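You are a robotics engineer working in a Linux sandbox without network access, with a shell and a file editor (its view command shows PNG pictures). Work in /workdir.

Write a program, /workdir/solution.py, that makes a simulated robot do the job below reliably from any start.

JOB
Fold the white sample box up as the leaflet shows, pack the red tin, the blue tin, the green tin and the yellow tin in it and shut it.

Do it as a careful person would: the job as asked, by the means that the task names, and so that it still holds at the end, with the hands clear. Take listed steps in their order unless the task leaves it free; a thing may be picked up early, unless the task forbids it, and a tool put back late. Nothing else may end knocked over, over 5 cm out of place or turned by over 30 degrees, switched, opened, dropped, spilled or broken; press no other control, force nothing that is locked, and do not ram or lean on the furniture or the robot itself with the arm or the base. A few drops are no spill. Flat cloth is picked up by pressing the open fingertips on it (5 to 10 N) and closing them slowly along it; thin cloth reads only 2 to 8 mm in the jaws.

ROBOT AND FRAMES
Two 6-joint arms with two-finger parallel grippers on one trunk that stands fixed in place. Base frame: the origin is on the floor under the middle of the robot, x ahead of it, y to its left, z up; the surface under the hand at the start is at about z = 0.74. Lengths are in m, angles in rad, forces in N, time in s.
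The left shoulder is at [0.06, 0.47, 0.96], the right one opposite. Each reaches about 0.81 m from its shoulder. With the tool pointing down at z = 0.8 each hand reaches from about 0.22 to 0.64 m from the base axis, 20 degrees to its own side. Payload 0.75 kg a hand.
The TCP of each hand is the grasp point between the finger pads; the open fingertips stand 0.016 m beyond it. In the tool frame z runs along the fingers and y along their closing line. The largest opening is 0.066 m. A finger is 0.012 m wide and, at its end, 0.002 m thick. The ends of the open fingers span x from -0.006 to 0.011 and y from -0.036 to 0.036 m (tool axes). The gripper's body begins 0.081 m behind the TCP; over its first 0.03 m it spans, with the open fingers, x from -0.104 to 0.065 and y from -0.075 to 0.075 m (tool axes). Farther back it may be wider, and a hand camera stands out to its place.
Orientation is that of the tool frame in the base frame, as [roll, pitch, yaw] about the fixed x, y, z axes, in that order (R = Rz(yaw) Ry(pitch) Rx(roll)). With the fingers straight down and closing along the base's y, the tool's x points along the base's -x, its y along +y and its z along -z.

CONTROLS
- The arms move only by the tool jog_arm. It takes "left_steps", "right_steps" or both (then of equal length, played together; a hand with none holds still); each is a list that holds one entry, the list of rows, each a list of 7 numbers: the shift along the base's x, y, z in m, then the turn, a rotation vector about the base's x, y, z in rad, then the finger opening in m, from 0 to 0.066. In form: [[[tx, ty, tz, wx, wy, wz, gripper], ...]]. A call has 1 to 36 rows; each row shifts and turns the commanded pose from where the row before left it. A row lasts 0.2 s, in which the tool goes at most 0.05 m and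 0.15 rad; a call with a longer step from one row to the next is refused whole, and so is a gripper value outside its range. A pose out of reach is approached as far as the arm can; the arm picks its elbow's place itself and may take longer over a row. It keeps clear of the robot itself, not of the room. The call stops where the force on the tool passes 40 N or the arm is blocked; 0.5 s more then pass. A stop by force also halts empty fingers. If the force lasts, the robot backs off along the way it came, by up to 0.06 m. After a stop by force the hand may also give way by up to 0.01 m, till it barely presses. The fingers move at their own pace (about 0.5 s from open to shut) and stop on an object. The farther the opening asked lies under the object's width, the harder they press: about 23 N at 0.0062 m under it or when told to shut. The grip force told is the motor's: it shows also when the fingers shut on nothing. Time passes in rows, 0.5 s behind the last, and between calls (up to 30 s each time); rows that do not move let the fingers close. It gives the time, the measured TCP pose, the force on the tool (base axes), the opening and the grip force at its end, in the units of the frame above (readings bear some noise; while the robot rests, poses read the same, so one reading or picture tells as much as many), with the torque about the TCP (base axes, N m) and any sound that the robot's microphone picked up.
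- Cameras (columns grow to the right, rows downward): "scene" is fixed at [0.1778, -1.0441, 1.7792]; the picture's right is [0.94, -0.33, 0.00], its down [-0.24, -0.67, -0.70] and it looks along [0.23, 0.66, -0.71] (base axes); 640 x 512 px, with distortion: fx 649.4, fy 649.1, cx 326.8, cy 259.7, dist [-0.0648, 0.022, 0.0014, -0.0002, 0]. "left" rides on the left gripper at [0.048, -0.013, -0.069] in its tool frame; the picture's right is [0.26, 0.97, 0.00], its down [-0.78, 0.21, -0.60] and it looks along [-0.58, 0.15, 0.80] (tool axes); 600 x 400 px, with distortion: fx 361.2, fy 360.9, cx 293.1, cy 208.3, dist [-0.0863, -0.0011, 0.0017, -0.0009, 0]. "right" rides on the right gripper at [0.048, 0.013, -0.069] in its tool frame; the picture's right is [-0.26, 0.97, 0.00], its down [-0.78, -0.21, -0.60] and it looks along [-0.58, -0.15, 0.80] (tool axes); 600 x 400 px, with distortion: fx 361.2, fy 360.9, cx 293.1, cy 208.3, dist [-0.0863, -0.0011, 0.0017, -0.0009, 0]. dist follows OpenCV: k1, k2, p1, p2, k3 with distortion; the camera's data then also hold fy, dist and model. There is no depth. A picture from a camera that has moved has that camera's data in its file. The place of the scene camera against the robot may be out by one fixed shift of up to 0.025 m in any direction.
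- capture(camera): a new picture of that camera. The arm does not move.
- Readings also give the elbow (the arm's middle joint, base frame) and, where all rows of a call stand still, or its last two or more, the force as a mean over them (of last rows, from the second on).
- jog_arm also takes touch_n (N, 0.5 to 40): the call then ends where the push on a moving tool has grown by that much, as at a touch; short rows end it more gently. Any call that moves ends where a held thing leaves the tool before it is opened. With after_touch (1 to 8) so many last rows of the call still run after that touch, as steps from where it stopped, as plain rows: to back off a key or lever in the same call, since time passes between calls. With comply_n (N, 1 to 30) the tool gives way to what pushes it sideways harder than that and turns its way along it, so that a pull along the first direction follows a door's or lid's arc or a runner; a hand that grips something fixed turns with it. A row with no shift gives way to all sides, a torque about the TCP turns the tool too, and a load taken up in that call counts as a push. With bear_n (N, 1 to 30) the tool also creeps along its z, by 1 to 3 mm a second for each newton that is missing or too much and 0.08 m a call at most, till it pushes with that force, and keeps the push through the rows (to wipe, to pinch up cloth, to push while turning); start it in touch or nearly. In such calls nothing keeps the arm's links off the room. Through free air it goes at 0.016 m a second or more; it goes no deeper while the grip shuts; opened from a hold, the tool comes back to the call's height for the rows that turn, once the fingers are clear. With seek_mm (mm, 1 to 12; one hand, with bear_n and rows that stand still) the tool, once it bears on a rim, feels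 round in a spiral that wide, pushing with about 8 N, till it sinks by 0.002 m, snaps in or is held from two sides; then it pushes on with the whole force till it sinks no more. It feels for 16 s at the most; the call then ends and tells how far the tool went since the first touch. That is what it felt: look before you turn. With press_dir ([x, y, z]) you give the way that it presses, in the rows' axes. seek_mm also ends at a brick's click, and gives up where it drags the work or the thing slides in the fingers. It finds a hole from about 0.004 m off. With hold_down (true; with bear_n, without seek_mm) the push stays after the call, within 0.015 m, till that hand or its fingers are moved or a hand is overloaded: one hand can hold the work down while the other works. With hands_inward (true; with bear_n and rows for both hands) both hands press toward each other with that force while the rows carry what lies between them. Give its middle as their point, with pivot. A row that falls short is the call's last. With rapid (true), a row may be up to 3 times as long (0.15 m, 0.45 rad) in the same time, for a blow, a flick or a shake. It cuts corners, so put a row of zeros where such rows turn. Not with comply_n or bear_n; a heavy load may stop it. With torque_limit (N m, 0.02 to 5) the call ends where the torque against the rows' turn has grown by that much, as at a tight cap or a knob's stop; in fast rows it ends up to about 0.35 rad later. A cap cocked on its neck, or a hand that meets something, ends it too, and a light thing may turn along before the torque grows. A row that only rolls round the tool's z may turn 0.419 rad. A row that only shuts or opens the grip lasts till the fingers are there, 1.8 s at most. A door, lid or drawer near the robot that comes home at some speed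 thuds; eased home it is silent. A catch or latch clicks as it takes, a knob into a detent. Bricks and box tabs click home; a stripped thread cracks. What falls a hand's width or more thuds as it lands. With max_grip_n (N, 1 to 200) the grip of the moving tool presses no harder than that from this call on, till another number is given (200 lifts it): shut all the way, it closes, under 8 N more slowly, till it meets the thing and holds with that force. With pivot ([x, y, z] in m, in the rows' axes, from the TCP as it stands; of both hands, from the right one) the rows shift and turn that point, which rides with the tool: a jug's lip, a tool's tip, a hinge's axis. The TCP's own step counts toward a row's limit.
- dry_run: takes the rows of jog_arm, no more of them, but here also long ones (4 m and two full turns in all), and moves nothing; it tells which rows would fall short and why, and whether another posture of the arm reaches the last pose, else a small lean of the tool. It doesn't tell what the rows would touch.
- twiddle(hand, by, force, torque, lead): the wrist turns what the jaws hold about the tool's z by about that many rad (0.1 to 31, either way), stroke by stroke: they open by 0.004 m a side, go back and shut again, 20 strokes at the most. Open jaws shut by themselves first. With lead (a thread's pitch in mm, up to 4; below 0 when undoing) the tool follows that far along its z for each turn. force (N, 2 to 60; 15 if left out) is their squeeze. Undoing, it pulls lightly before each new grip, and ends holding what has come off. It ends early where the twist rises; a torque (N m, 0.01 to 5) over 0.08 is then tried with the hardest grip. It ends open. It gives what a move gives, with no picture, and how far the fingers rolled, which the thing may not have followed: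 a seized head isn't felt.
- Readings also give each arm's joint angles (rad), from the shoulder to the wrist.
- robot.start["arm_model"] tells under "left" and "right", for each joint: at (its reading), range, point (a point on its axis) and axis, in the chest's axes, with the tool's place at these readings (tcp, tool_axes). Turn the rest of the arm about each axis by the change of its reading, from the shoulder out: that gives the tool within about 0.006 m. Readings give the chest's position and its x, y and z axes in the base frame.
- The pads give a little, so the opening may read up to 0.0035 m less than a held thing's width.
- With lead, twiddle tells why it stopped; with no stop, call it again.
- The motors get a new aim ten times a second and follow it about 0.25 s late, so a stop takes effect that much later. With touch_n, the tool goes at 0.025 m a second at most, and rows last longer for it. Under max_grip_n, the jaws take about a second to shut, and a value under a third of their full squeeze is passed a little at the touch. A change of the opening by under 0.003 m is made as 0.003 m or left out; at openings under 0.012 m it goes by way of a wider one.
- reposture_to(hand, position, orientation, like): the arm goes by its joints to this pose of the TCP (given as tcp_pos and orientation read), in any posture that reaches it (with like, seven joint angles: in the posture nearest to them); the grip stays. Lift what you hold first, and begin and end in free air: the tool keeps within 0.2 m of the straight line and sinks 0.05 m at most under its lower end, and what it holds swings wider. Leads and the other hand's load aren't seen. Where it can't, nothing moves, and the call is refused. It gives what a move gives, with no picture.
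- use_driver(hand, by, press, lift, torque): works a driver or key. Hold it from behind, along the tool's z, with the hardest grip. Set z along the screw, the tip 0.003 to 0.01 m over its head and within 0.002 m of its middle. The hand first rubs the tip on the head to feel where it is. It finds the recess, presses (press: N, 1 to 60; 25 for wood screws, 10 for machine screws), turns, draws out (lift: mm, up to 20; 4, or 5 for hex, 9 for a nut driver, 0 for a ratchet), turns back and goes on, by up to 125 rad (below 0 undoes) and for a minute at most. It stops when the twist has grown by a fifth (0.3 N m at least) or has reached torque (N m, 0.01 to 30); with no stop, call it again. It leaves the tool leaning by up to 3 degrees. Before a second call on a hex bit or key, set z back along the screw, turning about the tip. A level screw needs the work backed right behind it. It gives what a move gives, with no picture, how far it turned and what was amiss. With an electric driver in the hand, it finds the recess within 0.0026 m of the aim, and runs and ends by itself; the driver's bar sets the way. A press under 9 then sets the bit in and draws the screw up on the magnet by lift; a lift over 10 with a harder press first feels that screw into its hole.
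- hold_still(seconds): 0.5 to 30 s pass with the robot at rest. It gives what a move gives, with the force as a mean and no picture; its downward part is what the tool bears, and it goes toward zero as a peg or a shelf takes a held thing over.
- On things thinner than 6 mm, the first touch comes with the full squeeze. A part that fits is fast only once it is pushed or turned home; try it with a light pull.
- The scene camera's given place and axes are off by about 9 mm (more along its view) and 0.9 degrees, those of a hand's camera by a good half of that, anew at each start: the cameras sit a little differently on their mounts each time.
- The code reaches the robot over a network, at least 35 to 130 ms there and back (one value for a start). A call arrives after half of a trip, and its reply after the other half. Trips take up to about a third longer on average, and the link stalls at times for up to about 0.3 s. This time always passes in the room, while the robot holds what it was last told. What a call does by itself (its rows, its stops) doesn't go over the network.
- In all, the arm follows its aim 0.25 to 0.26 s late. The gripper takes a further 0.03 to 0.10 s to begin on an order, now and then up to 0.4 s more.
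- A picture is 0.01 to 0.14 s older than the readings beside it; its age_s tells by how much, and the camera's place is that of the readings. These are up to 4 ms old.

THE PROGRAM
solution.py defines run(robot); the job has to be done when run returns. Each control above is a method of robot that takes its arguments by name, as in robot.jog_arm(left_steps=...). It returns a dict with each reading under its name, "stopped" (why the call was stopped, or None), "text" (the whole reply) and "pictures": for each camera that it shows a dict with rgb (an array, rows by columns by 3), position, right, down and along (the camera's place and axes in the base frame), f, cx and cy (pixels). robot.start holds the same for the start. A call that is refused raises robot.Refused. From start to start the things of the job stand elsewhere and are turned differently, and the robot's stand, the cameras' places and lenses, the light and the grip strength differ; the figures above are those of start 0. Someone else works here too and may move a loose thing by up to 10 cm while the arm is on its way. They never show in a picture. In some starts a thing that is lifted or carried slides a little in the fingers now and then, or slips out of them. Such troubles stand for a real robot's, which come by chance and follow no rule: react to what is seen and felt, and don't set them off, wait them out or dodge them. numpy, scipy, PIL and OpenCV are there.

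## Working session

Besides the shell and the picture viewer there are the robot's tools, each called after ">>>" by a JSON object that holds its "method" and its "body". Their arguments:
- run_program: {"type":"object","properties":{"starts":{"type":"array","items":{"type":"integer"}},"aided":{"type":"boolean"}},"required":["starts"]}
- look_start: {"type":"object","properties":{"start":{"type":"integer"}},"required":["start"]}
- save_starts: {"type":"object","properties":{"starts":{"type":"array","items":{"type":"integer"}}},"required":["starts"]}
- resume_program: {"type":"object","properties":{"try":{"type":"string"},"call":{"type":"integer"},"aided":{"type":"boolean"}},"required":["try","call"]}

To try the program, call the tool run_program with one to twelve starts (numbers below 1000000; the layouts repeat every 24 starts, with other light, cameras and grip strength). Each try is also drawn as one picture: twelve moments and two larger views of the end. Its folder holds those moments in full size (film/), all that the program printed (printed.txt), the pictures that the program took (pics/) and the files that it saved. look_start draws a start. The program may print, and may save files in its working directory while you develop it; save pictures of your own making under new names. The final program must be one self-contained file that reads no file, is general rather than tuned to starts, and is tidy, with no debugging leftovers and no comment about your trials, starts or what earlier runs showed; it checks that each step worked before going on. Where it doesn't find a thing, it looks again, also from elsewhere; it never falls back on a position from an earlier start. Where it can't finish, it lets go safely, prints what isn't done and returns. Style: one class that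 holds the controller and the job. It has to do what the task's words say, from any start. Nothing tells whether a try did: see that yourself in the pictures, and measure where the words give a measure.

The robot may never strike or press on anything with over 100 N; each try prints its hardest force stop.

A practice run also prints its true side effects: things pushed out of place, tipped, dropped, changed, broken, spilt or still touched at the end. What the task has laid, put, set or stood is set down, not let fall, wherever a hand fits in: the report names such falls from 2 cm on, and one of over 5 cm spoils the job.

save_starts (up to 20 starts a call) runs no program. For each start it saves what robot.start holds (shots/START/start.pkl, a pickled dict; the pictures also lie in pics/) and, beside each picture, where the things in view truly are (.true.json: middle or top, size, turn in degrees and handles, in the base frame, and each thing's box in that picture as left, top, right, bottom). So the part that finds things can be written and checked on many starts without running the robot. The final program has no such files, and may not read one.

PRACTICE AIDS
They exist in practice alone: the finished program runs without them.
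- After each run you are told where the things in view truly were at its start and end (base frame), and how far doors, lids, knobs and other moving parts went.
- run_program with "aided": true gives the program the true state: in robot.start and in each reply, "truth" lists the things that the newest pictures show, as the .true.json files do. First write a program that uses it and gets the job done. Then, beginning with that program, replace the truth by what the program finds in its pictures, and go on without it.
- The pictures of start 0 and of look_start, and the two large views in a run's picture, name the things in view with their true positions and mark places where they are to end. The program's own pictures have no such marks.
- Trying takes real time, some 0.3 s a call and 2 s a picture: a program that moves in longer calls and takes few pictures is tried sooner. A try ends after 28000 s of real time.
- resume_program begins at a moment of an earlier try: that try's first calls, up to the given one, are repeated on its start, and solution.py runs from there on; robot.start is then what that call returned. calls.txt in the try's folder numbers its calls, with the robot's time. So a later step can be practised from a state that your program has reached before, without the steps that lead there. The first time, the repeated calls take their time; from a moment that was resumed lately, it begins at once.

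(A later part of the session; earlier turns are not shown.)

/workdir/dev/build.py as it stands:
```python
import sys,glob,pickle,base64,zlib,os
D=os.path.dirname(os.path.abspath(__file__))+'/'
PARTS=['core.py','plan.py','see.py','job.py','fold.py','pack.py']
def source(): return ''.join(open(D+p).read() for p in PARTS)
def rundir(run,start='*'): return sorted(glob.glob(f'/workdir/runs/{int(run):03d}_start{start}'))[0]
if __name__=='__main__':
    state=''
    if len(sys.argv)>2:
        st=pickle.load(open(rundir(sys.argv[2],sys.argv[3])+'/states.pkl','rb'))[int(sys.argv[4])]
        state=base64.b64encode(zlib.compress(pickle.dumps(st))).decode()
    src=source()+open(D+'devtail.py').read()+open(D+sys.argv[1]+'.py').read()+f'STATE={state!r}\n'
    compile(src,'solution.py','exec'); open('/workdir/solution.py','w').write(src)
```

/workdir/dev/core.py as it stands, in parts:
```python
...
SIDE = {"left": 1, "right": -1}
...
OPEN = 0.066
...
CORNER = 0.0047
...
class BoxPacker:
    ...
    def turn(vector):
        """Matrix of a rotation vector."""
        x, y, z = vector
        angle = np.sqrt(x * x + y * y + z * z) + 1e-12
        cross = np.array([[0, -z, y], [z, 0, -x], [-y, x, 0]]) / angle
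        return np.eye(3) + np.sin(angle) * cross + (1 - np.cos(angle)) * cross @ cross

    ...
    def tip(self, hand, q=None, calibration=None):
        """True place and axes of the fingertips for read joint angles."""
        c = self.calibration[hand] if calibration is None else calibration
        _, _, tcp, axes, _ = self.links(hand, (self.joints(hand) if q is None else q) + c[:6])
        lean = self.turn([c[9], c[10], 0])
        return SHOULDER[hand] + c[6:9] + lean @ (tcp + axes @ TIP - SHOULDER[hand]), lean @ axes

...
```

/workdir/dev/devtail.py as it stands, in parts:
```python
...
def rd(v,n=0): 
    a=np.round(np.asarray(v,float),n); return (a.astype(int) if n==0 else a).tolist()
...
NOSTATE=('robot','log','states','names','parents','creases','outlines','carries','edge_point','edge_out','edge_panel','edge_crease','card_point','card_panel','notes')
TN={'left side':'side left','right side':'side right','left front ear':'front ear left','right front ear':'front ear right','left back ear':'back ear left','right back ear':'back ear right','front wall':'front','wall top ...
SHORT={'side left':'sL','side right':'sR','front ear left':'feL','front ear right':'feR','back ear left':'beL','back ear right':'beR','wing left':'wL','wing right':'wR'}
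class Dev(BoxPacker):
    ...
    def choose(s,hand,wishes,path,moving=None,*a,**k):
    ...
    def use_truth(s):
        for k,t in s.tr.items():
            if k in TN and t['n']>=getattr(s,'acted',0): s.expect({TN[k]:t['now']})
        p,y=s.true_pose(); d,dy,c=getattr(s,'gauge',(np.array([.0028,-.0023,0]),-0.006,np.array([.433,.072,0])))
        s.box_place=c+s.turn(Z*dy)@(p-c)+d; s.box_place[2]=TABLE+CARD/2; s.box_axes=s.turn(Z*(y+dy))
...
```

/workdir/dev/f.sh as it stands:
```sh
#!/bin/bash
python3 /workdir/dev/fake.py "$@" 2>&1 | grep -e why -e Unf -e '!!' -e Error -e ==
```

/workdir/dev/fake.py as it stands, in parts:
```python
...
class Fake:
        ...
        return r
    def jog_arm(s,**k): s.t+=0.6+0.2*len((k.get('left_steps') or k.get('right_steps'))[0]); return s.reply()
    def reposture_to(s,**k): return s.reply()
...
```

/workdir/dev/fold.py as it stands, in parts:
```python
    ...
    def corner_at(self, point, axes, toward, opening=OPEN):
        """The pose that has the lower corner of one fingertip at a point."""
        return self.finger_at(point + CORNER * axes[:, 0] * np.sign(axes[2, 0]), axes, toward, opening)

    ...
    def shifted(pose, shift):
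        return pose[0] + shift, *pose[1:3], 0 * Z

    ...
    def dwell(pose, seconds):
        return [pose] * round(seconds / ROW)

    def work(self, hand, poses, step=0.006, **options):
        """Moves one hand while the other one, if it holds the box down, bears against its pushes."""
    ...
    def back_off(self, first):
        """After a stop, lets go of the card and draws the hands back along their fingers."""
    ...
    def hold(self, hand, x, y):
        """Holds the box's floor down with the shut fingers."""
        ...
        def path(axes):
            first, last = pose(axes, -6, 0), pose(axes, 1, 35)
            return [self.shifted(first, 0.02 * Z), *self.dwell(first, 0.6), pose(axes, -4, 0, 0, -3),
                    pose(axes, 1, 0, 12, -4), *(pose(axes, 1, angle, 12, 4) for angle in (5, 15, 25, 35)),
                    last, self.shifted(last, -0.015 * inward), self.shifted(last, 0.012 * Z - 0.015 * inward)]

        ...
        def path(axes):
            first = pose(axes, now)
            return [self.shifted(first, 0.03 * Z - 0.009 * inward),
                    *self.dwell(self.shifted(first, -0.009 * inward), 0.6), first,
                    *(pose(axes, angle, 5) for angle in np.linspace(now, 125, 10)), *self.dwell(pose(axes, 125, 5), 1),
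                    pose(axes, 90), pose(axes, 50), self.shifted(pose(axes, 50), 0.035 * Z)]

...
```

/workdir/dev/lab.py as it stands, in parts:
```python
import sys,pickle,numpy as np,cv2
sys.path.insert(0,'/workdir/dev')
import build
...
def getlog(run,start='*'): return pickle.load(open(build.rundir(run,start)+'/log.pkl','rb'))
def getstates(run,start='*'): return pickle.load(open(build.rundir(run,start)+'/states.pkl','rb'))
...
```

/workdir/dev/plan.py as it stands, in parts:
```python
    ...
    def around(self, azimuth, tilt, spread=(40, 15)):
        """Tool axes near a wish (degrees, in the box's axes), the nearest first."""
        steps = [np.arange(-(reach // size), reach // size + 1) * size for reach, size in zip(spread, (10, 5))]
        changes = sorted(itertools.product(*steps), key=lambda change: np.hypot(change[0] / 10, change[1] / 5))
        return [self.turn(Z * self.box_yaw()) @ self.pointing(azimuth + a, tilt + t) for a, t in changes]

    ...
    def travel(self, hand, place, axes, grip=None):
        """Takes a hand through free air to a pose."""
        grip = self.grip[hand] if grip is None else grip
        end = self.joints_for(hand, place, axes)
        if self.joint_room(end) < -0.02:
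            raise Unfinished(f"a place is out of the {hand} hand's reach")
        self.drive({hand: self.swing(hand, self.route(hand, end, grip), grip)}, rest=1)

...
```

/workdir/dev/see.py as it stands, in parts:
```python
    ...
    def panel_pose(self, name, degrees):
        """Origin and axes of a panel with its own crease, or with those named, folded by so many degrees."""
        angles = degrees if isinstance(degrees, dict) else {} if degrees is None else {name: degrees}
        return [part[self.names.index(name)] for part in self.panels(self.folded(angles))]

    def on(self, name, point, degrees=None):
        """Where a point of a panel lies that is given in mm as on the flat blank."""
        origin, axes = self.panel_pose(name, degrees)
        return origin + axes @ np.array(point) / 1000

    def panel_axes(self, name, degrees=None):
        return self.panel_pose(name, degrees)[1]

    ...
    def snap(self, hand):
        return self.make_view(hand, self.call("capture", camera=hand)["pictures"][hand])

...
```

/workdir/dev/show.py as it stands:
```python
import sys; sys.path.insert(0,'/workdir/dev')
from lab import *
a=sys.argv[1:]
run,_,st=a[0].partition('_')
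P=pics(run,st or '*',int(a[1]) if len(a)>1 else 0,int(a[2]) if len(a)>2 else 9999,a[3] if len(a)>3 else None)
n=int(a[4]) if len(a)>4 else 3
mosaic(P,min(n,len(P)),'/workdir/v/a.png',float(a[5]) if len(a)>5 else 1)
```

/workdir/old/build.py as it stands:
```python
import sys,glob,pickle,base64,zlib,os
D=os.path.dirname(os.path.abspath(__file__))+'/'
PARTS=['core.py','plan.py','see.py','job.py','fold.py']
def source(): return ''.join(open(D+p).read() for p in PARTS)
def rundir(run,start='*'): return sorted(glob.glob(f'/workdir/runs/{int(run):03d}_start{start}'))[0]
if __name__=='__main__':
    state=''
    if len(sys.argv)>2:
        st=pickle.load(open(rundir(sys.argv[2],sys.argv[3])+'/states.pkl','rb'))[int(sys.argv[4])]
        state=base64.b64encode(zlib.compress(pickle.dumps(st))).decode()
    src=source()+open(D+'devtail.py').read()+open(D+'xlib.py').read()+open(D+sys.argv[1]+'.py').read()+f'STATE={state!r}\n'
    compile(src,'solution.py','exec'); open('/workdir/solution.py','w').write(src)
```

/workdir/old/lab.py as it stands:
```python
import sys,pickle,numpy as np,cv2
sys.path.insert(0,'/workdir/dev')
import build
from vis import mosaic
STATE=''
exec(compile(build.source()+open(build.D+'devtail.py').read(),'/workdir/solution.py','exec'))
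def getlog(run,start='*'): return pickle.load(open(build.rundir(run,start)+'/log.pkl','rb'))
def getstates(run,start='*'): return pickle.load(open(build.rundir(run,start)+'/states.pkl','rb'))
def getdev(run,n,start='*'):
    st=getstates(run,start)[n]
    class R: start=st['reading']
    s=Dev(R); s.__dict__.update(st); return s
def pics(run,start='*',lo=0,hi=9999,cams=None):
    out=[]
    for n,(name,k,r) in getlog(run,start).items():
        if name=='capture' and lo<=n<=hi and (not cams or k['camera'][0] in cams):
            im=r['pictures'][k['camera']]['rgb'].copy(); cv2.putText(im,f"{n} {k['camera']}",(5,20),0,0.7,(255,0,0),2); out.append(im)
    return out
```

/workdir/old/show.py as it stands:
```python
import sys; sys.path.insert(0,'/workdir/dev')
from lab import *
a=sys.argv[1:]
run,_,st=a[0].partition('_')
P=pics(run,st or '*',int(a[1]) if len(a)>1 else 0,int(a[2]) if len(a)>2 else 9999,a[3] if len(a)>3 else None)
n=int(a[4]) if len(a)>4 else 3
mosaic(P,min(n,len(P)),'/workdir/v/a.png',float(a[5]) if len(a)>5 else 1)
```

View /workdir/v/a.png

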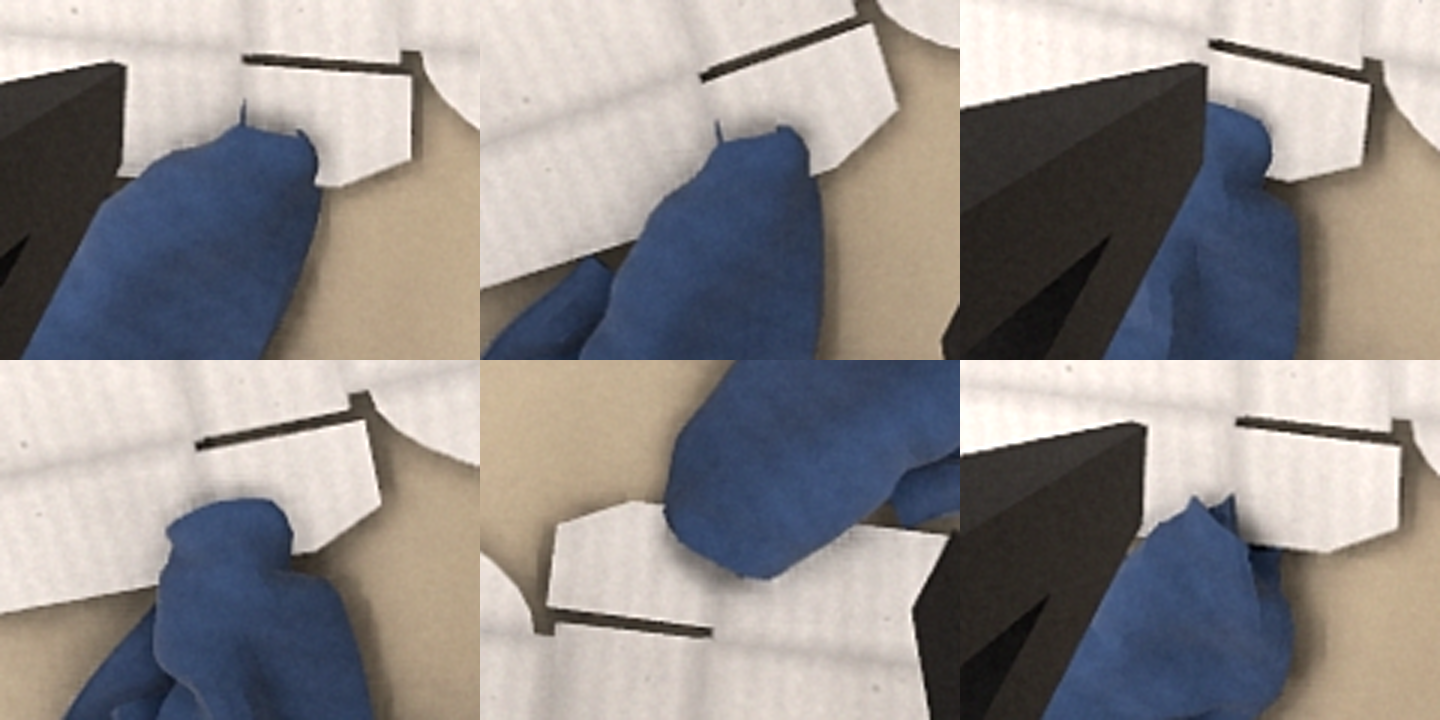

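```bash
cd /workdir && for s in 048_start13 048_start17 047_start7; do echo "--- $s"; grep -e gauge -e pry_side -e '<hold' -e 'STEP [345] ' runs/$s/notes.txt | awk -F: '$1<150' | sed -E "s/ (beL|beR|feL|feR|wR|wL)\??=-?[0-9]+//g" | cut -c1-150 ; done; python3 dev/show.py 48_16 150 166 lr 3 0.8
```

```text
--- 048_start13
34: gauge (array([ 0.0068, -0.0032,  0.0005]), np.float64(0.0009240496098008866), array([ 0.487 , -0.0056,  0.741 ]))
98: gauge (array([ 0.0051, -0.0019, -0.0003]), np.float64(-0.0003382468929194124), array([ 0.3936, -0.0026,  0.7418]))
98: STEP 3 lift_side('right',) 239 18
104: l[1, -51, 6] e[1, -1, 4] g0 F19 box [394, -4, 742] y-1 t0  <hold
105: l[2, -52, 6] e[2, -2, 4] g0 F27 box [395, -5, 741] y-1 t0  <hold
109: l[1, -51, 6] e[2, -3, 4] g0 F27 r[107, -51, 37] e[1, 0, -4] g66 F8 box [395, -6, 741] y-1 t0 sR=12 <pry_side
110: l[1, -51, 6] e[2, -3, 4] g0 F25 r[107, -51, 40] e[1, 0, 0] g66 F7 box [395, -6, 741] y-1 t0 sR=12 <pry_side
114: STEP 4 lift_side('left',) 283 19
118: l[1, -51, 6] e[3, -4, 4] g0 F23 r[-107, -52, 35] e[-1, 0, -6] g66 F11 box [395, -7, 741] y-1 t0 sL=5 sR=12 <pry_side
119: l[1, -51, 6] e[3, -4, 4] g0 F23 r[-107, -52, 40] e[-1, 0, -1] g66 F14 box [395, -7, 741] y-1 t0 sL=5 sR=12 <pry_side
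125: l[1, -49, 6] e[3, -4, 4] g0 F24 r[-107, -52, 36] e[0, -1, -5] g66 F15 box [397, -7, 741] y0 t0 sL=12 sR=12 <pry_side
126: l[1, -49, 6] e[3, -4, 4] g0 F24 r[-107, -52, 40] e[0, -1, 0] g66 F15 box [397, -7, 741] y0 t0 sL=12 sR=12 <pry_side
130: STEP 5 fold_side('right',) 346 21
138: l[2, -4, 6] e[2, -1, 4] g0 F18 box [397, -7, 741] y0 t0 sL=12 sR=12 <hold
139: l[3, -6, 6] e[3, -3, 4] g0 F27 box [398, -8, 741] y0 t0 sL=12 sR=12 <hold
--- 048_start17
31: gauge (array([0.0047, 0.0023, 0.0005]), np.float64(0.007979245511046063), array([0.4278, 0.0158, 0.741 ]))
103: gauge (array([ 0.0032, -0.    , -0.0003]), np.float64(-0.003431342155771705), array([0.3868, 0.0292, 0.7418]))
103: STEP 3 lift_side('right',) 243 19
110: l[-2, -52, 6] e[-2, -2, 4] g0 F13 box [387, 28, 742] y-3 t0  <hold
111: l[-2, -53, 6] e[-2, -3, 4] g0 F24 box [387, 28, 741] y-3 t0  <hold
115: l[-3, -53, 6] e[-2, -4, 4] g0 F2 r[95, -53, 21] e[-11, -2, -19] g66 F17 box [388, 27, 741] y-3 t0 sR=4 <pry_side
126: l[-1, -52, 6] e[-1, -2, 4] g0 F18 box [388, 26, 742] y-3 t0 sR=4 <hold
127: l[-1, -52, 5] e[-1, -2, 3] g0 F33 box [388, 26, 741] y-3 t0 sR=4 <hold
131: l[1, -53, 5] e[2, -4, 3] g0 F23 r[109, -51, 39] e[3, 0, -1] g66 F18 box [389, 24, 741] y-3 t0 sR=15 <pry_side
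132: l[1, -53, 5] e[2, -4, 3] g0 F24 r[109, -51, 41] e[3, 0, 1] g66 F13 box [389, 24, 741] y-3 t0 sR=15 <pry_side
136: STEP 4 lift_side('left',) 334 20
141: l[0, -52, 5] e[2, -4, 3] g0 F23 r[-107, -53, 32] e[-1, -2, -7] g66 F11 box [390, 24, 741] y-3 t0 sL=8 sR=15 <pry_side
142: l[0, -52, 5] e[2, -4, 3] g0 F22 r[-106, -51, 37] e[0, -1, -2] g66 F10 box [390, 24, 741] y-3 t0 sL=8 sR=15 <pry_side
147: STEP 5 fold_side('right',) 372 21
--- 047_start7
40: gauge (array([ 0.0018, -0.0029,  0.0005]), np.float64(-0.005802066471119586), array([0.4329, 0.0723, 0.741 ]))
40: gauge (array([ 0.0024, -0.0031,  0.0005]), np.float64(-0.0042702935198128435), array([0.4329, 0.0723, 0.741 ]))
57: l[1, -50, 6] e[1, 0, 4] g0 F15 box [400, 6, 742] y-1 t0  <hold
58: l[2, -51, 5] e[2, -1, 3] g0 F26 box [400, 5, 741] y-1 t0  <hold
62: l[2, -51, 5] e[2, -2, 3] g0 F21 r[106, -50, 36] e[0, 1, -4] g66 F12 box [399, 4, 741] y-1 t0 sR=10 <pry_side
63: l[2, -51, 5] e[2, -2, 3] g0 F22 r[107, -50, 39] e[0, 1, -1] g66 F9 box [399, 4, 741] y-1 t0 sR=10 <pry_side
67: STEP 3 lift_side('left',) 151 11
72: l[2, -50, 5] e[2, -2, 3] g0 F24 r[-108, -51, 32] e[-2, -1, -7] g66 F14 box [399, 4, 741] y-1 t0 sL=6 sR=10 <pry_side
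73: l[3, -50, 5] e[2, -2, 3] g0 F24 r[-109, -51, 37] e[-3, -1, -3] g66 F9 box [399, 4, 741] y-1 t0 sL=6 sR=10 <pry_side
80: l[3, -50, 5] e[2, -2, 3] g0 F25 r[-108, -51, 32] e[-2, 0, -8] g66 F16 box [400, 4, 741] y-1 t0 sL=12 sR=10 <pry_side
81: l[3, -51, 5] e[2, -3, 3] g0 F25 r[-109, -52, 36] e[-3, -1, -4] g66 F11 box [400, 4, 741] y-1 t0 sL=12 sR=10 <pry_side
86: STEP 4 fold_side('right',) 224 12
94: l[1, -4, 6] e[1, -1, 4] g0 F14 box [399, 4, 742] y-1 t0 sL=12 sR=10 <hold
95: l[2, -5, 5] e[2, -2, 3] g0 F28 box [400, 3, 741] y-1 t0 sL=12 sR=10 <hold
116: STEP 5 fold_side('left',) 340 14
145: l[2, -3, 6] e[2, 0, 4] g0 F15 box [396, 3, 741] y0 t0 sL=78 sR=93 <hold
146: l[3, -3, 5] e[3, 0, 3] g0 F28 box [396, 2, 741] y0 t0 sL=78 sR=93 <hold
```

View /workdir/v/a.png

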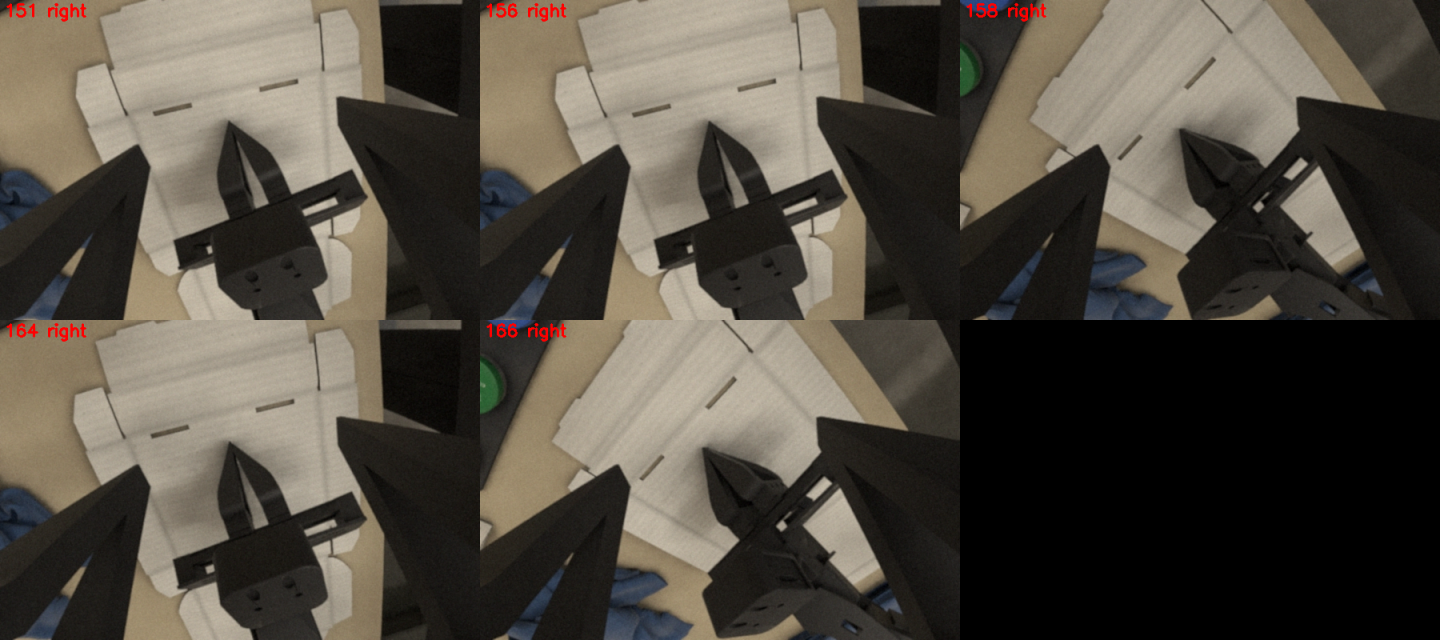

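```bash
cd /workdir && cat > dev/xb.py <<'EOF'
def pry(s,hand,name,sign,lean,tilt,N,down,angles,y=-55,lift=4,pic=True):
    inward=-sign*s.box_axes[:,0]
    def pose(axes,depth,angle,push=0,up=0):
        point=s.on(name,(sign*(130.8-depth),y,-1.5),angle)
        return *s.corner_at(point,axes,inward),s.panel_axes(name,angle)@[-sign*push,0,up]
    L=s.turn(s.box_axes[:,1]*np.radians(lean*sign))
    axes=s.choose(hand,[L@a for a in s.around(-90*SIDE[hand],tilt,(0,10))],lambda a:[pose(a,-6,0),pose(a,1,35)])
    def rep(tag):
        p,A=s.tip(hand); c=p-A[:,1]*np.sign(A[:,1]@inward)*OPEN/2-CORNER*A[:,0]*np.sign(A[2,0]); s.acted=s.n
        t=s.tr['left side' if sign<0 else 'right side']['now']; keep=(s.box_place,s.box_axes,s.fold); s.use_truth()
        o,B=s.panel_pose(name,t); loc=(c-o)@B*1000; s.box_place,s.box_axes,s.fold=keep
        print(f" {tag}:{t:.0f}° d{130.8-abs(loc[0]):.1f} h{loc[2]+1.5:.1f} y{loc[1]:.0f} F{rd(s.reading[hand+'_wrist_force'])}",end='')
    first=pose(axes,-6,0); s.travel(hand,*s.shifted(first,0.02*Z)[:3]); print(s.n,lean,tilt,N,down,end=' ')
    s.work(hand,s.dwell(first,0.6)+[pose(axes,-4,0,0,-down+1)],0.003); rep('dn')
    s.work(hand,[pose(axes,1,0,N,-down)],0.003); rep('ld')
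    if pic: s.snap(hand)
    for a in angles:
        s.work(hand,[pose(axes,1,a,N,lift)],0.003); rep(a)
        if pic: s.snap(hand)
    last=pose(axes,1,angles[-1]); s.work(hand,[last,s.shifted(last,-0.015*inward),s.shifted(last,0.012*Z-0.015*inward)],0.003); rep('end'); print()
    s.use_truth()
def exp(s):
    global CHEAT; CHEAT=True
    s.use_truth()
    for lean,tilt,N,down in((6,30,12,4),(20,30,12,4),(20,20,12,10),(35,20,12,8)):
        try: pry(s,'right','side left',-1,lean,tilt,N,down,(5,10,16),pic=lean!=20)
        except Stopped: s.back_off('right'); s.hold('left',0,-50)
        except Unfinished as e: print(e)
EOF
python3 dev/build.py xb 48 16 151 && dev/f.sh
```

```text
  why (joints, room, card, arm): [106, 39, 53, 29, -11, 65, -3, 61, 32] at [0, 0, 0, 0, 1, 0, 0, 0, 1]
  why (joints, room, card, arm): [107, 39, 51, 19, -11, 85, -3, 53, 32] at [0, 0, 0, 0, 1, 1, 0, 0, 1]
  why (joints, room, card, arm): [104, 38, 60, 117, 0, 151, -4, 73, 26] at [0, 0, 0, 0, 0, 0, 0, 0, 0]
  why (joints, room, card, arm): [104, 38, 58, 113, -1, 3, -4, 71, 26] at [0, 0, 0, 0, 0, 1, 0, 0, 0]
  why (joints, room, card, arm): [96, 37, 57, 77, 12, 111, -28, 76, 26] at [0, 0, 0, 0, 1, 0, 0, 0, 0]
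  why (joints, room, card, arm): [97, 37, 55, 74, 11, 47, -27, 76, 26] at [0, 0, 0, 0, 1, 1, 0, 0, 0]
==  0@0 1@31 2@33 3@113 4@149 162 15
```

```bash
cd /workdir && sed -i 's/((6,30,12,4),(20,30,12,4),(20,20,12,10),(35,20,12,8))/((6,30,12,4),(6,30,12,10),(14,10,12,6),(14,0,12,6),(6,45,12,6))/; s/pic=lean!=20/pic=down==4/' dev/xb.py && python3 dev/build.py xb 48 16 151 && dev/f.sh
```

```text
==  0@0 1@31 2@33 3@113 4@149 190 79
```

>>> {"method": "resume_program", "body": {"try": "048_start16", "call": 151, "aided": true}}

```text
start 16: the program ran to its end; ended at 538 s after 39 calls; force stops 0; side effects: sample box is still touched; picture: runs/049_start16/film.png
truly, at the start (base frame, m): white sample box middle [0.406, 0.062, 0.742], turned -45.0 degrees; red tin middle [0.302, -0.256, 0.754], turned -100.0 degrees; white sample box inside top [0.407, 0.063, 0.744], turned -45.0 degrees; blue tin middle [0.38, -0.253, 0.754], turned -91.0 degrees; green tin middle [0.457, -0.25, 0.754], turned -82.0 degrees; yellow tin middle [0.535, -0.247, 0.754], turned -73.0 degrees; white sample box front wall middle [0.333, -0.009, 0.742], turned to -0.0 degrees (shut 90.0, open 0.0); white sample box wall top middle [0.317, -0.025, 0.742], turned to 0.0 degrees (shut 90.0, open 0.0); white sample box inner wall middle [0.301, -0.041, 0.742], turned to 0.0 degrees (shut 90.0, open 0.0); white sample box left front ear middle [0.255, 0.069, 0.742], turned to 0.1 degrees (shut 90.0, open 0.0); white sample box left side middle [0.328, 0.141, 0.742], turned to 0.0 degrees (shut 90.0, open 0.0); white sample box right front ear middle [0.41, -0.089, 0.742], turned to -0.0 degrees (shut 90.0, open 0.0); white sample box right side middle [0.483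, -0.018, 0.743], turned to -0.0 degrees (shut 90.0, open 0.0); white sample box back wall middle [0.478, 0.133, 0.742], turned to 0.1 degrees (shut 90.0, open 0.0); white sample box left back ear middle [0.4, 0.211, 0.742], turned to -0.0 degrees (shut 90.0, open 0.0); tin carrier middle [0.418, -0.251, 0.743], turned -88.0 degrees
truly, at the end (base frame, m): white sample box middle [0.393, -0.009, 0.741], turned -3.0 degrees; red tin middle [0.302, -0.256, 0.754], turned -100.0 degrees; white sample box inside top [0.393, -0.008, 0.743], turned -3.0 degrees; blue tin middle [0.38, -0.253, 0.754], turned -91.0 degrees; green tin middle [0.457, -0.25, 0.754], turned -82.0 degrees; yellow tin middle [0.535, -0.247, 0.754], turned -73.0 degrees; white sample box left front ear middle [0.277, -0.106, 0.742], turned to 0.1 degrees (shut 90.0, open 0.0); white sample box front wall middle [0.388, -0.111, 0.742], turned to 0.1 degrees (shut 90.0, open 0.0); white sample box left side middle [0.282, -0.004, 0.742], turned to 0.7 degrees (shut 90.0, open 0.0); white sample box wall top middle [0.387, -0.133, 0.742], turned to 0.0 degrees (shut 90.0, open 0.0); white sample box inner wall middle [0.386, -0.156, 0.742], turned to -0.0 degrees (shut 90.0, open 0.0); white sample box right side middle [0.503, -0.015, 0.747], turned to 15.4 degrees (shut 90.0, open 0.0); white sample box right front ear middle [0.498, -0.117, 0.747], turned to 0.0 degrees (shut 90.0, open 0.0); white sample box back wall middle [0.398, 0.092, 0.741], turned to 0.0 degrees (shut 90.0, open 0.0); white sample box left back ear middle [0.287, 0.096, 0.742], turned to 0.1 degrees (shut 90.0, open 0.0); white sample box right back ear middle [0.508, 0.086, 0.747], turned to 0.0 degrees (shut 90.0,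 open 0.0)
truly, parts that move: white sample box front wall turns from 90 (shut) to 0 (open) degrees: -0 at the start, -0 to 0.1 on the way, 0.1 at the end; white sample box wall top turns from 90 (shut) to 0 (open) degrees: 0 at the start, 0 to 0 on the way, 0 at the end; white sample box inner wall turns from 90 (shut) to 0 (open) degrees: 0 at the start, 0 to 0 on the way, -0 at the end; white sample box left front ear turns from 90 (shut) to 0 (open) degrees: 0.1 at the start, 0.1 to 0.1 on the way, 0.1 at the end; white sample box left side turns from 90 (shut) to 0 (open) degrees: 0 at the start, 0 to 9.2 on the way, 0.7 at the end; white sample box right front ear turns from 90 (shut) to 0 (open) degrees: -0 at the start, -0 to 0.1 on the way, 0 at the end; white sample box right side turns from 90 (shut) to 0 (open) degrees: -0 at the start, -0 to 15.4 on the way, 15.4 at the end; white sample box back wall turns from 90 (shut) to 0 (open) degrees: 0.1 at the start, -0 to 0.1 on the way, 0 at the end
152 6 30 12 4  dn:0° d-7.9 h0.8 y-56 F[-12, -15, 14] ld:0° d1.0 h0.6 y-57 F[-22, -14, 13] 5:1° d1.1 h0.4 y-57 F[-14, 2, -7] 10:2° d1.0 h0.5 y-57 F[-14, 0, -12] 16:5° d1.2 h0.6 y-57 F[-11, 8, -13] end:0° d-15.4 h17.2 y-61 F[2, 3, -9]
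163 6 30 12 10  dn:0° d-6.1 h0.8 y-56 F[-4, -6, 16] ld:0° d-5.0 h0.6 y-57 F[-21, -11, 23] 5:1° d1.1 h1.1 y-58 F[-17, -2, -11] 10:1° d1.1 h1.0 y-58 F[-15, -2, -12] 16:4° d1.0 h1.0 y-58 F[-15, 0, -13] end:1° d-16.5 h17.4 y-58 F[6, 10, -9]
170 14 10 12 6  dn:1° d-8.3 h0.2 y-56 F[-11, -16, 16] ld:1° d-3.1 h0.2 y-55 F[-20, -12, 19] 5:3° d0.9 h0.3 y-56 F[-12, 3, -12] 10:5° d1.0 h0.3 y-56 F[-12, 1, -12] 16:8° d0.8 h0.3 y-56 F[-12, 3, -12] end:0° d-16.2 h19.5 y-58 F[4, 9, -9]
177 14 0 12 6  dn:0° d-9.1 h0.7 y-57 F[-10, -12, 18] ld:0° d-4.0 h0.7 y-56 F[-19, -12, 14] 5:2° d1.0 h0.7 y-57 F[-14, 0, -11] 10:3° d0.8 h0.8 y-57 F[-14, -1, -10] 16:9° d0.9 h0.9 y-57 F[-13, 1, -11] end:1° d-16.1 h19.4 y-55 F[0, 0, -9]
184 6 45 12 6  dn:1° d-5.1 h0.4 y-55 F[-10, -18, 21] ld:1° d-0.4 h0.2 y-54 F[-21, -10, 20] 5:6° d0.7 h0.3 y-55 F[-7, 14, -14] 10:8° d0.8 h0.1 y-55 F[-5, 15, -13] 16:9° d0.5 h0.3 y-55 F[-8, 11, -15] end:1° d-16.7 h19.5 y-53 F[5, 5, -11]
 0@0 1@31 2@33 3@113 4@149
190  box [393, -9, 741] y-3 t0 sR=15 wR?=1
== end @190 t=538
```

```bash
cd /workdir
for s in 048_start13 048_start17; do echo "--- $s"; grep -v -e '<travel' -e snap -e take_over -e lift_off runs/$s/notes.txt | awk -F: '$1>=130 && $1<262' | grep -v -e '<hold' -e pry_side | sed -E "s/ (wR|wL)\??=-?[0-9]+//g; s/ l\[[^]]*\] e\[[^]]*\] g0 F[0-9]+//; s/ t0//" | cut -c1-170 ; done
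```

```text
--- 048_start13
130: STEP 5 fold_side('right',) 346 21
143: r[53, -46, 33] e[-32, -1, -24] g66 F12 box [398, -9, 741] y-1 sL=12 sR=104 <sweep_side
144: r[86, -47, 56] e[1, -2, -1] g66 F7 box [398, -10, 741] y-1 sL=12 sR=59 <sweep_side
151: r[58, -42, 20] e[3, -1, 4] g20 F23 box [398, -10, 741] y-1 sL=12 beR=-40 sR=150 feR=-40 <crease_side
152: r[56, -42, 17] e[1, -1, 1] g20 F20 box [398, -10, 741] y-1 sL=12 beR=-70 sR=158 feR=-65 <crease_side
153: r[92, -43, 64] e[2, -2, 0] g28 F8 box [399, -10, 741] y-1 sL=12 beR=-36 sR=91 feR=-34 <crease_side
157: STEP 6 fold_side('left',) 441 23
161: r[-49, -44, 34] e[36, 1, -24] g66 F12 box [399, -10, 741] y-1 sL=114 beR=-36 sR=91 feR=-34 <sweep_side
162: r[-84, -46, 57] e[1, -1, 0] g66 F14 box [399, -10, 741] y-1 sL=66 beR=-36 sR=91 feR=-34 <sweep_side
168: r[-52, -40, 17] e[2, 1, 0] g21 F21 box [399, -10, 741] y-1 sL=160 beL=-76 feL=-76 beR=-36 sR=90 feR=-34 <crease_side
169: r[-52, -40, 16] e[3, 1, 0] g21 F19 box [399, -10, 741] y-1 sL=160 beL=-77 feL=-77 beR=-36 sR=90 feR=-34 <crease_side
170: r[-88, -41, 63] e[1, -1, -1] g28 F9 box [399, -10, 741] y-1 sL=93 beL=-42 feL=-42 beR=-36 sR=90 feR=-34 <crease_side
175: STEP 7 fold_ear('back', 'right') 522 24
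183: r[-9, -23, 63] e[2, 1, 1] g0 F8 box [390, -3, 742] y0 sL=93 beL=-42 feL=-42 beR=-36 sR=90 feR?=-34 <slide_box
194: l[76, 57, 27] e[-5, 2, -4] g2 F28 r[33, -57, 6] e[5, 2, 4] g0 F21 box [392, -2, 742] y0 sL=93 beL?=-42 feL=-42 beR=141 sR=90 feR=-34 <turn_ear
195: l[78, 56, 27] e[-2, 0, -4] g2 F28 r[33, -57, 6] e[5, 2, 4] g0 F21 box [392, -2, 741] y0 sL=93 beL?=-42 feL=-42 beR=148 sR=90 feR=-34 <turn_ear
196: l[65, 83, 55] e[0, 2, -4] g30 F10 r[33, -57, 6] e[5, 2, 4] g0 F22 box [392, -2, 741] y0 sL=93 beL?=-42 feL=-42 beR=84 sR=89 feR=-34 <turn_ear
200: STEP 8 fold_ear('back', 'left') 605 25
204: l[-79, 57, 30] e[1, 2, 0] g2 F17 r[32, -57, 6] e[5, 3, 4] g0 F21 box [391, -1, 741] y1 sL=86 beL=142 feL=-42 beR=84 sR=89 feR=-34 <turn_ear
205: l[-81, 55, 30] e[-1, 0, 0] g2 F14 r[32, -57, 6] e[5, 3, 4] g0 F21 box [391, -1, 741] y1 sL=88 beL=149 feL=-42 beR=84 sR=89 feR=-34 <turn_ear
206: l[-64, 82, 56] e[0, 2, -3] g30 F10 r[32, -57, 6] e[5, 2, 4] g0 F20 box [391, -1, 741] y1 sL=90 beL=85 feL?=-42 beR=84 sR=89 feR=-34 <turn_ear
210: STEP 9 fold_ear('front', 'right') 647 25
222: r[81, -55, 33] e[0, 1, 3] g2 F28 box [395, -6, 741] y1 sL=90 beL=85 feL?=-42 beR=84 sR=89 feR=148 <turn_ear
223: r[81, -55, 33] e[0, 1, 3] g2 F20 box [395, -6, 741] y1 sL=90 beL=85 feL?=-42 beR=84 sR=89 feR=148 <turn_ear
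224: r[66, -81, 60] e[1, -1, 1] g30 F8 box [395, -6, 741] y1 sL=90 beL=85 feL?=-42 beR=84 sR=90 feR=85 <turn_ear
228: STEP 10 fold_ear('front', 'left') 695 26
232: r[-77, -58, 33] e[3, -2, 2] g2 F12 box [395, -7, 742] y1 sL=87 beL=85 feL=141 beR=84 sR=90 feR?=85 <turn_ear
233: r[-79, -56, 32] e[1, 0, 2] g2 F11 box [395, -7, 741] y1 sL=87 beL=85 feL=148 beR=84 sR=90 feR?=85 <turn_ear
234: r[-63, -81, 61] e[2, 0, 2] g30 F9 box [395, -7, 742] y1 sL=89 beL=85 feL=85 beR=84 sR=90 feR?=85 <turn_ear
238: STEP 11 fold_front 731 26
249: r[5, -113, 41] e[0, -6, -2] g66 F29 box [397, -8, 741] y1 inner=17 sL=89 rim=41 beL=85 feL=85 beR=84 sR=90 feR=85 <pry_front
250: r[5, -112, 41] e[1, -6, -2] g66 F28 box [397, -8, 741] y1 inner=18 sL=89 rim=41 beL=85 feL=85 beR=84 sR=90 feR=85 <pry_front
251: r[5, -132, 45] e[0, 0, 2] g66 F17 box [398, -8, 741] y1 inner=4 sL=89 rim=19 beL=85 feL=85 front=1 beR=84 sR=90 feR=85 <pry_front
257: r[2, -75, 78] e[2, -22, 4] g36 F16 box [398, -9, 741] y1 inner=10 sL=88 rim=34 beL=85 feL=87 front=66 beR=84 sR=89 feR=87 <raise_front
258: r[2, -53, 77] e[2, 1, 3] g36 F16 box [398, -9, 741] y2 inner=10 sL=88 rim=34 beL=85 feL=89 front=86 beR=84 sR=89 feR=89 <raise_front
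259: r[3, -110, 116] e[3, -1, 2] g36 F8 box [398, -9, 741] y2 inner=6 sL=88 rim=20 beL=85 feL=85 front=45 beR=84 sR=89 feR=85 <raise_front
--- 048_start17
136: STEP 4 lift_side('left',) 334 20
147: STEP 5 fold_side('right',) 372 21
160: r[48, -45, 32] e[-37, 0, -25] g66 F17 box [390, 24, 741] y-3 sL=8 sR=120 <sweep_side
161: r[87, -47, 55] e[2, -2, -2] g66 F9 box [390, 24, 741] y-3 sL=8 sR=63 <sweep_side
169: r[58, -42, 20] e[4, -1, 4] g20 F21 box [391, 24, 741] y-3 sL=8 sR=152 beR=-47 feR=-47 <crease_side
170: r[57, -42, 17] e[2, -1, 1] g20 F21 box [391, 24, 741] y-3 sL=8 sR=158 beR=-70 feR=-64 <crease_side
171: r[92, -42, 63] e[2, -1, -1] g28 F7 box [391, 24, 741] y-3 sL=8 sR=90 beR=-36 feR=-33 <crease_side
176: STEP 6 fold_side('left',) 481 23
181: r[-55, -44, 33] e[30, 1, -24] g66 F16 box [392, 24, 741] y-3 sL=98 sR=90 beR=-36 feR=-33 <sweep_side
182: r[-85, -46, 54] e[0, -1, -3] g66 F10 box [392, 24, 741] y-3 sL=64 sR=90 beR=-36 feR=-33 <sweep_side
189: r[-58, -41, 22] e[-3, 0, 6] g20 F5 box [393, 24, 741] y-3 sL=145 beL=-24 feL=-24 sR=90 beR=-36 feR=-33 <crease_side
192: r[-62, -58, 68] e[0, -1, -1] g32 F16 box [413, 25, 742] y0 sL=79 beL=-9 feL=-9 sR=90 beR=-36 feR=-33 <back_off
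193: box [413, 25, 742] y0 sL=78 beL=-9 feL=-9 sR=90 beR=-36 feR?=-33 <back_off
202: r[-26, -24, 61] e[-2, 1, -1] g0 F10 box [392, 31, 742] y0 sL=78 beL=-9 feL=-9 sR=90 beR?=-36 feR?=-33 <slide_box
213: r[-57, -41, 21] e[-2, 0, 5] g21 F5 box [396, 28, 741] y0 sL=146 beL=-28 feL=-28 sR=90 beR=-36 feR=-33 <crease_side
216: r[-60, -61, 66] e[1, 0, -1] g32 F16 box [415, 30, 742] y3 sL=83 beL=-10 feL=-10 sR=90 beR=-36 feR=-33 <back_off
217: box [415, 30, 742] y3 sL=83 beL=-10 feL=-10 sR=90 beR=-36 feR?=-33 <back_off
226: r[-29, -28, 61] e[-1, 1, -1] g0 F9 box [395, 30, 742] y2 sL=83 beL=-10 feL=-10 sR=90 beR?=-36 feR?=-33 <slide_box
237: r[-56, -42, 22] e[-1, -1, 5] g20 F5 box [399, 28, 741] y2 sL=147 beL=-33 feL=-33 sR=90 beR=-36 feR=-33 <crease_side
240: r[-60, -62, 66] e[1, -1, 0] g32 F17 box [417, 32, 742] y5 sL=85 beL=-12 feL=-12 sR=90 beR=-36 feR=-33 <back_off
241: box [416, 32, 742] y5 sL=85 beL=-12 feL=-12 sR=90 beR=-36 feR?=-33 <back_off
250: r[-31, -29, 61] e[-1, 1, -1] g0 F9 box [396, 31, 742] y2 sL=85 beL=-12 feL=-12 sR=90 beR?=-36 feR?=-33 <slide_box
258: STEP 7 fold_ear('back', 'right') 706 27
```

```bash
cd /workdir && python3 - <<'EOF'
import sys; sys.path.insert(0,'/workdir/dev')
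from lab import *
L=getlog(48,17)
for n in (115,189,213,237):
    print(n,len(L[n][1]['right_steps'][0]),L[n][2]['text'][:420].replace('\n',' | '))
S=getstates(48,17)
for st,ns in ((17,(114,169,170,188,189,236,237)),(13,(151,152,167,168,169))):
    L=getlog(48,st)
    for n in ns: r=L[n][2]; print(st,n,L[n][0],r.get('right_wrist_force'),r.get('right_wrist_torque'),rd(np.degrees(r.get('right_joint angles',[0]))))
EOF
```

```text
115 36 time_s: 312.9 | left_tcp_pos: [0.3883, -0.0132, 0.7619] | left_orientation: [-3.11, 0.721, 1.729] | left_wrist_force: [-1.2, -0.4, 1.2] | left_wrist_torque: [0.12, -0.25, 0.14] | left_grip_width: 0.0 | left_gripper_force: 25.8 | left_joint angles: [0.843, 0.812, 0.0, 1.539, 1.183, 0.424, -1.606] | left_elbow: [0.232, 0.2772, 1.1232] | right_tcp_pos: [0.48, -0.0357, 0.7741] | right_orientation: [2.983, 0.497, -1.705] | right_wrist_force: [
189 36 time_s: 549.3 | left_tcp_pos: [0.3974, 0.0302, 0.7626] | left_orientation: [-3.131, 0.724, 1.707] | left_wrist_force: [0.2, 2.3, 2.4] | left_mean force: [5.9, -1.38, 19.96] | left_wrist_torque: [-0.05, 0.26, -0.23] | left_grip_width: 0.0 | left_gripper_force: 26.2 | left_joint angles: [0.764, 0.752, 0.0, 1.672, 1.325, 0.447, -1.838] | left_elbow: [0.2391, 0.2979, 1.1379] | right_tcp_pos: [0.3295, -0.0263, 0.7725] | right_orientation: [3.0
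213 36 time_s: 625.3 | left_tcp_pos: [0.4028, 0.0363, 0.7624] | left_orientation: [-3.124, 0.719, 1.777] | left_wrist_force: [0.4, 2.0, 2.6] | left_mean force: [0.81, 4.34, 21.98] | left_wrist_torque: [-0.04, 0.2, -0.23] | left_grip_width: 0.0 | left_gripper_force: 26.0 | left_joint angles: [0.761, 0.742, 0.0, 1.695, 1.363, 0.407, -1.827] | left_elbow: [0.238, 0.3001, 1.1409] | right_tcp_pos: [0.3351, -0.0196, 0.775] | right_orientation: [-3.066
237 36 time_s: 695.2 | left_tcp_pos: [0.4045, 0.0376, 0.7623] | left_orientation: [-3.121, 0.719, 1.803] | left_wrist_force: [0.9, 2.1, 2.3] | left_mean force: [-4.56, 6.79, 21.54] | left_wrist_torque: [-0.07, 0.21, -0.26] | left_grip_width: 0.0 | left_gripper_force: 26.1 | left_joint angles: [0.761, 0.74, 0.0, 1.7, 1.375, 0.394, -1.82] | left_elbow: [0.238, 0.3001, 1.142] | right_tcp_pos: [0.3395, -0.0203, 0.7753] | right_orientation: [-3.068, 
17 114 jog_arm [6.5, 4.5, 5.2] [-0.25, 0.3, 0.2] [37, 57, 0, 56, 32, 57, -63]
17 169 jog_arm [5.6, -1.3, 20.1] [-0.02, -0.19, 0.03] [40, 51, 0, 72, 36, 47, 114]
17 170 jog_arm [5.7, -1.2, 19.7] [-0.24, -0.08, 0.11] [40, 51, 0, 72, 36, 47, 114]
17 188 jog_arm [2.5, 4.0, 5.9] [-0.38, 0.21, 0.13] [61, 29, 0, 103, 14, 24, 143]
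17 189 jog_arm [-2.0, -1.2, 4.3] [0.15, -0.02, -0.03] [56, 37, 0, 98, 21, 24, 131]
17 236 jog_arm [3.0, 2.1, 5.3] [-0.25, 0.32, 0.22] [57, 29, 0, 103, 33, 24, -62]
17 237 jog_arm [-1.0, -3.0, 3.9] [0.07, -0.08, -0.13] [52, 38, 0, 98, 40, 24, -73]
13 151 jog_arm [-1.3, -7.0, 21.8] [0.05, -0.64, -0.28] [35, 49, 0, 75, 40, 49, 105]
13 152 jog_arm [0.4, -5.6, 19.6] [-0.09, -0.45, -0.12] [35, 49, 0, 75, 40, 49, 105]
13 167 jog_arm [2.4, 1.8, 5.9] [-0.27, 0.26, 0.19] [55, 25, 0, 109, 25, 24, -54]
13 168 jog_arm [-10.2, -7.3, 16.7] [-0.04, 0.25, -0.03] [50, 35, 0, 102, 33, 23, -65]
13 169 jog_arm [-9.8, -7.0, 15.0] [0.03, 0.11, -0.1] [50, 35, 0, 102, 33, 23, -65]
```

```bash
cd /workdir && python3 - <<'EOF'
import sys; sys.path.insert(0,'/workdir/dev')
from lab import *
for run,st in ((48,17),(48,2),(47,7),(46,7)):
  L=getlog(run,st); S=getstates(run,st)
  for n,(name,k,r) in L.items():
    if r.get('stopped') and 'held' not in r['stopped']:
        t=[l for l in r['text'].split('\n') if not l.startswith(('left_','right_','time','chest'))]
        print(run,st,n,' '.join(t)[:260])
L=getlog(48,17)
for n in (189,237):
    R=np.array(L[n][1]['right_steps'][0]); print(rd(np.cumsum(R[:,:3],0)[10:]*1000))
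EOF
```

```text
48 17 115 left joints allow a turn about the tool's z of: [1.396, -4.538] right joints allow a turn about the tool's z of: [4.189, -1.92] stops so far: 1, the hardest at 40 N stopped in row 21 (right hand): the force on the tool passed its limit at 40 N (the readings ar
48 17 189 left joints allow a turn about the tool's z of: [1.222, -4.887] right joints allow a turn about the tool's z of: [0.698, -5.236] stops so far: 2, the hardest at 40 N stopped in row 22 (right hand): the force on the tool passed its limit at 40 N (the readings a
48 17 213 left joints allow a turn about the tool's z of: [1.222, -4.887] right joints allow a turn about the tool's z of: [4.189, -1.745] stops so far: 3, the hardest at 40 N stopped in row 21 (right hand): the force on the tool passed its limit at 40 N (the readings a
48 17 237 left joints allow a turn about the tool's z of: [1.222, -4.887] right joints allow a turn about the tool's z of: [4.363, -1.745] stops so far: 4, the hardest at 40 N stopped in row 20 (right hand): the force on the tool passed its limit at 40 N (the readings a
48 2 107 left joints allow a turn about the tool's z of: [1.396, -4.538] right joints allow a turn about the tool's z of: [3.84, -2.269] stops so far: 1, the hardest at 40 N stopped in row 15 (left hand): the force on the tool passed its limit at 40 N (the readings are
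48 2 209 left joints allow a turn about the tool's z of: [1.745, -4.189] right joints allow a turn about the tool's z of: [4.363, -1.571] stops so far: 2, the hardest at 40 N stopped in row 19 (right hand): the force on the tool passed its limit at 40 N (the readings a
48 2 255 left joints allow a turn about the tool's z of: [1.047, -5.061] right joints allow a turn about the tool's z of: [4.363, -1.571] stops so far: 3, the hardest at 40 N stopped in row 3 (left hand): the force on the tool passed its limit at 40 N (the readings are
47 7 129 left joints allow a turn about the tool's z of: [1.396, -4.712] right joints allow a turn about the tool's z of: [0.698, -5.411] stops so far: 1, the hardest at 40 N stopped in row 22 (right hand): the force on the tool passed its limit at 40 N (the readings a
47 7 150 left joints allow a turn about the tool's z of: [1.396, -4.712] right joints allow a turn about the tool's z of: [4.014, -1.92] stops so far: 2, the hardest at 40 N stopped in row 21 (right hand): the force on the tool passed its limit at 40 N (the readings ar
46 7 62 left joints allow a turn about the tool's z of: [1.222, -4.712] right joints allow a turn about the tool's z of: [4.189, -1.745] stops so far: 1, the hardest at 40 N stopped in row 15 (right hand): the force on the tool passed its limit at 40 N (the readings a
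46 7 81 left joints allow a turn about the tool's z of: [1.222, -4.712] right joints allow a turn about the tool's z of: [1.047, -5.061] stops so far: 2, the hardest at 40 N stopped in row 15 (right hand): the force on the tool passed its limit at 40 N (the readings a
46 7 100 left joints allow a turn about the tool's z of: [1.222, -4.712] right joints allow a turn about the tool's z of: [1.047, -4.887] stops so far: 3, the hardest at 40 N stopped in row 14 (right hand): the force on the tool passed its limit at 40 N (the readings a
46 7 119 left joints allow a turn about the tool's z of: [1.222, -4.712] right joints allow a turn about the tool's z of: [1.047, -4.887] stops so far: 4, the hardest at 40 N stopped in row 15 (right hand): the force on the tool passed its limit at 40 N (the readings a
46 7 137 left joints allow a turn about the tool's z of: [1.222, -4.712] right joints allow a turn about the tool's z of: [4.189, -1.92] stops so far: 5, the hardest at 40 N stopped in row 15 (right hand): the force on the tool passed its limit at 40 N (the readings ar
46 7 155 left joints allow a turn about the tool's z of: [1.222, -4.712] right joints allow a turn about the tool's z of: [4.189, -1.92] stops so far: 6, the hardest at 40 N stopped in row 15 (right hand): the force on the tool passed its limit at 40 N (the readings ar
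46 7 174 left joints allow a turn about the tool's z of: [1.222, -4.712] right joints allow a turn about the tool's z of: [0.873, -5.061] stops so far: 7, the hardest at 40 N stopped in row 15 (right hand): the force on the tool passed its limit at 40 N (the readings a
46 7 193 left joints allow a turn about the tool's z of: [1.396, -4.712] right joints allow a turn about the tool's z of: [0.873, -5.061] stops so far: 8, the hardest at 40 N stopped in row 15 (right hand): the force on the tool passed its limit at 40 N (the readings a
46 7 215 left joints allow a turn about the tool's z of: [1.222, -4.712] right joints allow a turn about the tool's z of: [0.873, -5.061] stops so far: 9, the hardest at 40 N stopped in row 15 (right hand): the force on the tool passed its limit at 40 N (the readings a
46 7 234 left joints allow a turn about the tool's z of: [1.222, -4.712] right joints allow a turn about the tool's z of: [0.873, -5.061] stops so far: 10, the hardest at 40 N stopped in row 15 (right hand): the force on the tool passed its limit at 40 N (the readings 
[[30, 0, -24], [35, -1, -25], [39, -2, -27], [43, -3, -28], [46, -4, -32], [48, -4, -35], [52, -5, -39], [53, -6, -43], [54, -8, -49], [53, -11, -58], [53, -11, -58], [53, -11, -58], [53, -11, -58], [53, -11, -58], [53, -11, -58], [53, -11, -58], [53, -11, -58], [53, -11, -58], [53, -11, -58], [53, -11, -58], [53, -11, -58], [53, -11, -58], [53, -11, -58], [53, -11, -58], [53, -11, -58], [53, -11, -58]]
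[[29, 1, -29], [33, 1, -31], [36, 1, -33], [38, 0, -37], [41, 0, -41], [42, -1, -44], [43, -2, -49], [45, -3, -56], [45, -3, -56], [45, -3, -56], [45, -3, -56], [45, -3, -56], [45, -3, -56], [45, -3, -56], [45, -3, -56], [45, -3, -56], [45, -3, -56], [45, -3, -56], [45, -3, -56], [45, -3, -56], [45, -3, -56], [45, -3, -56], [45, -3, -56], [45, -3, -56], [45, -3, -56], [45, -3, -56]]
```

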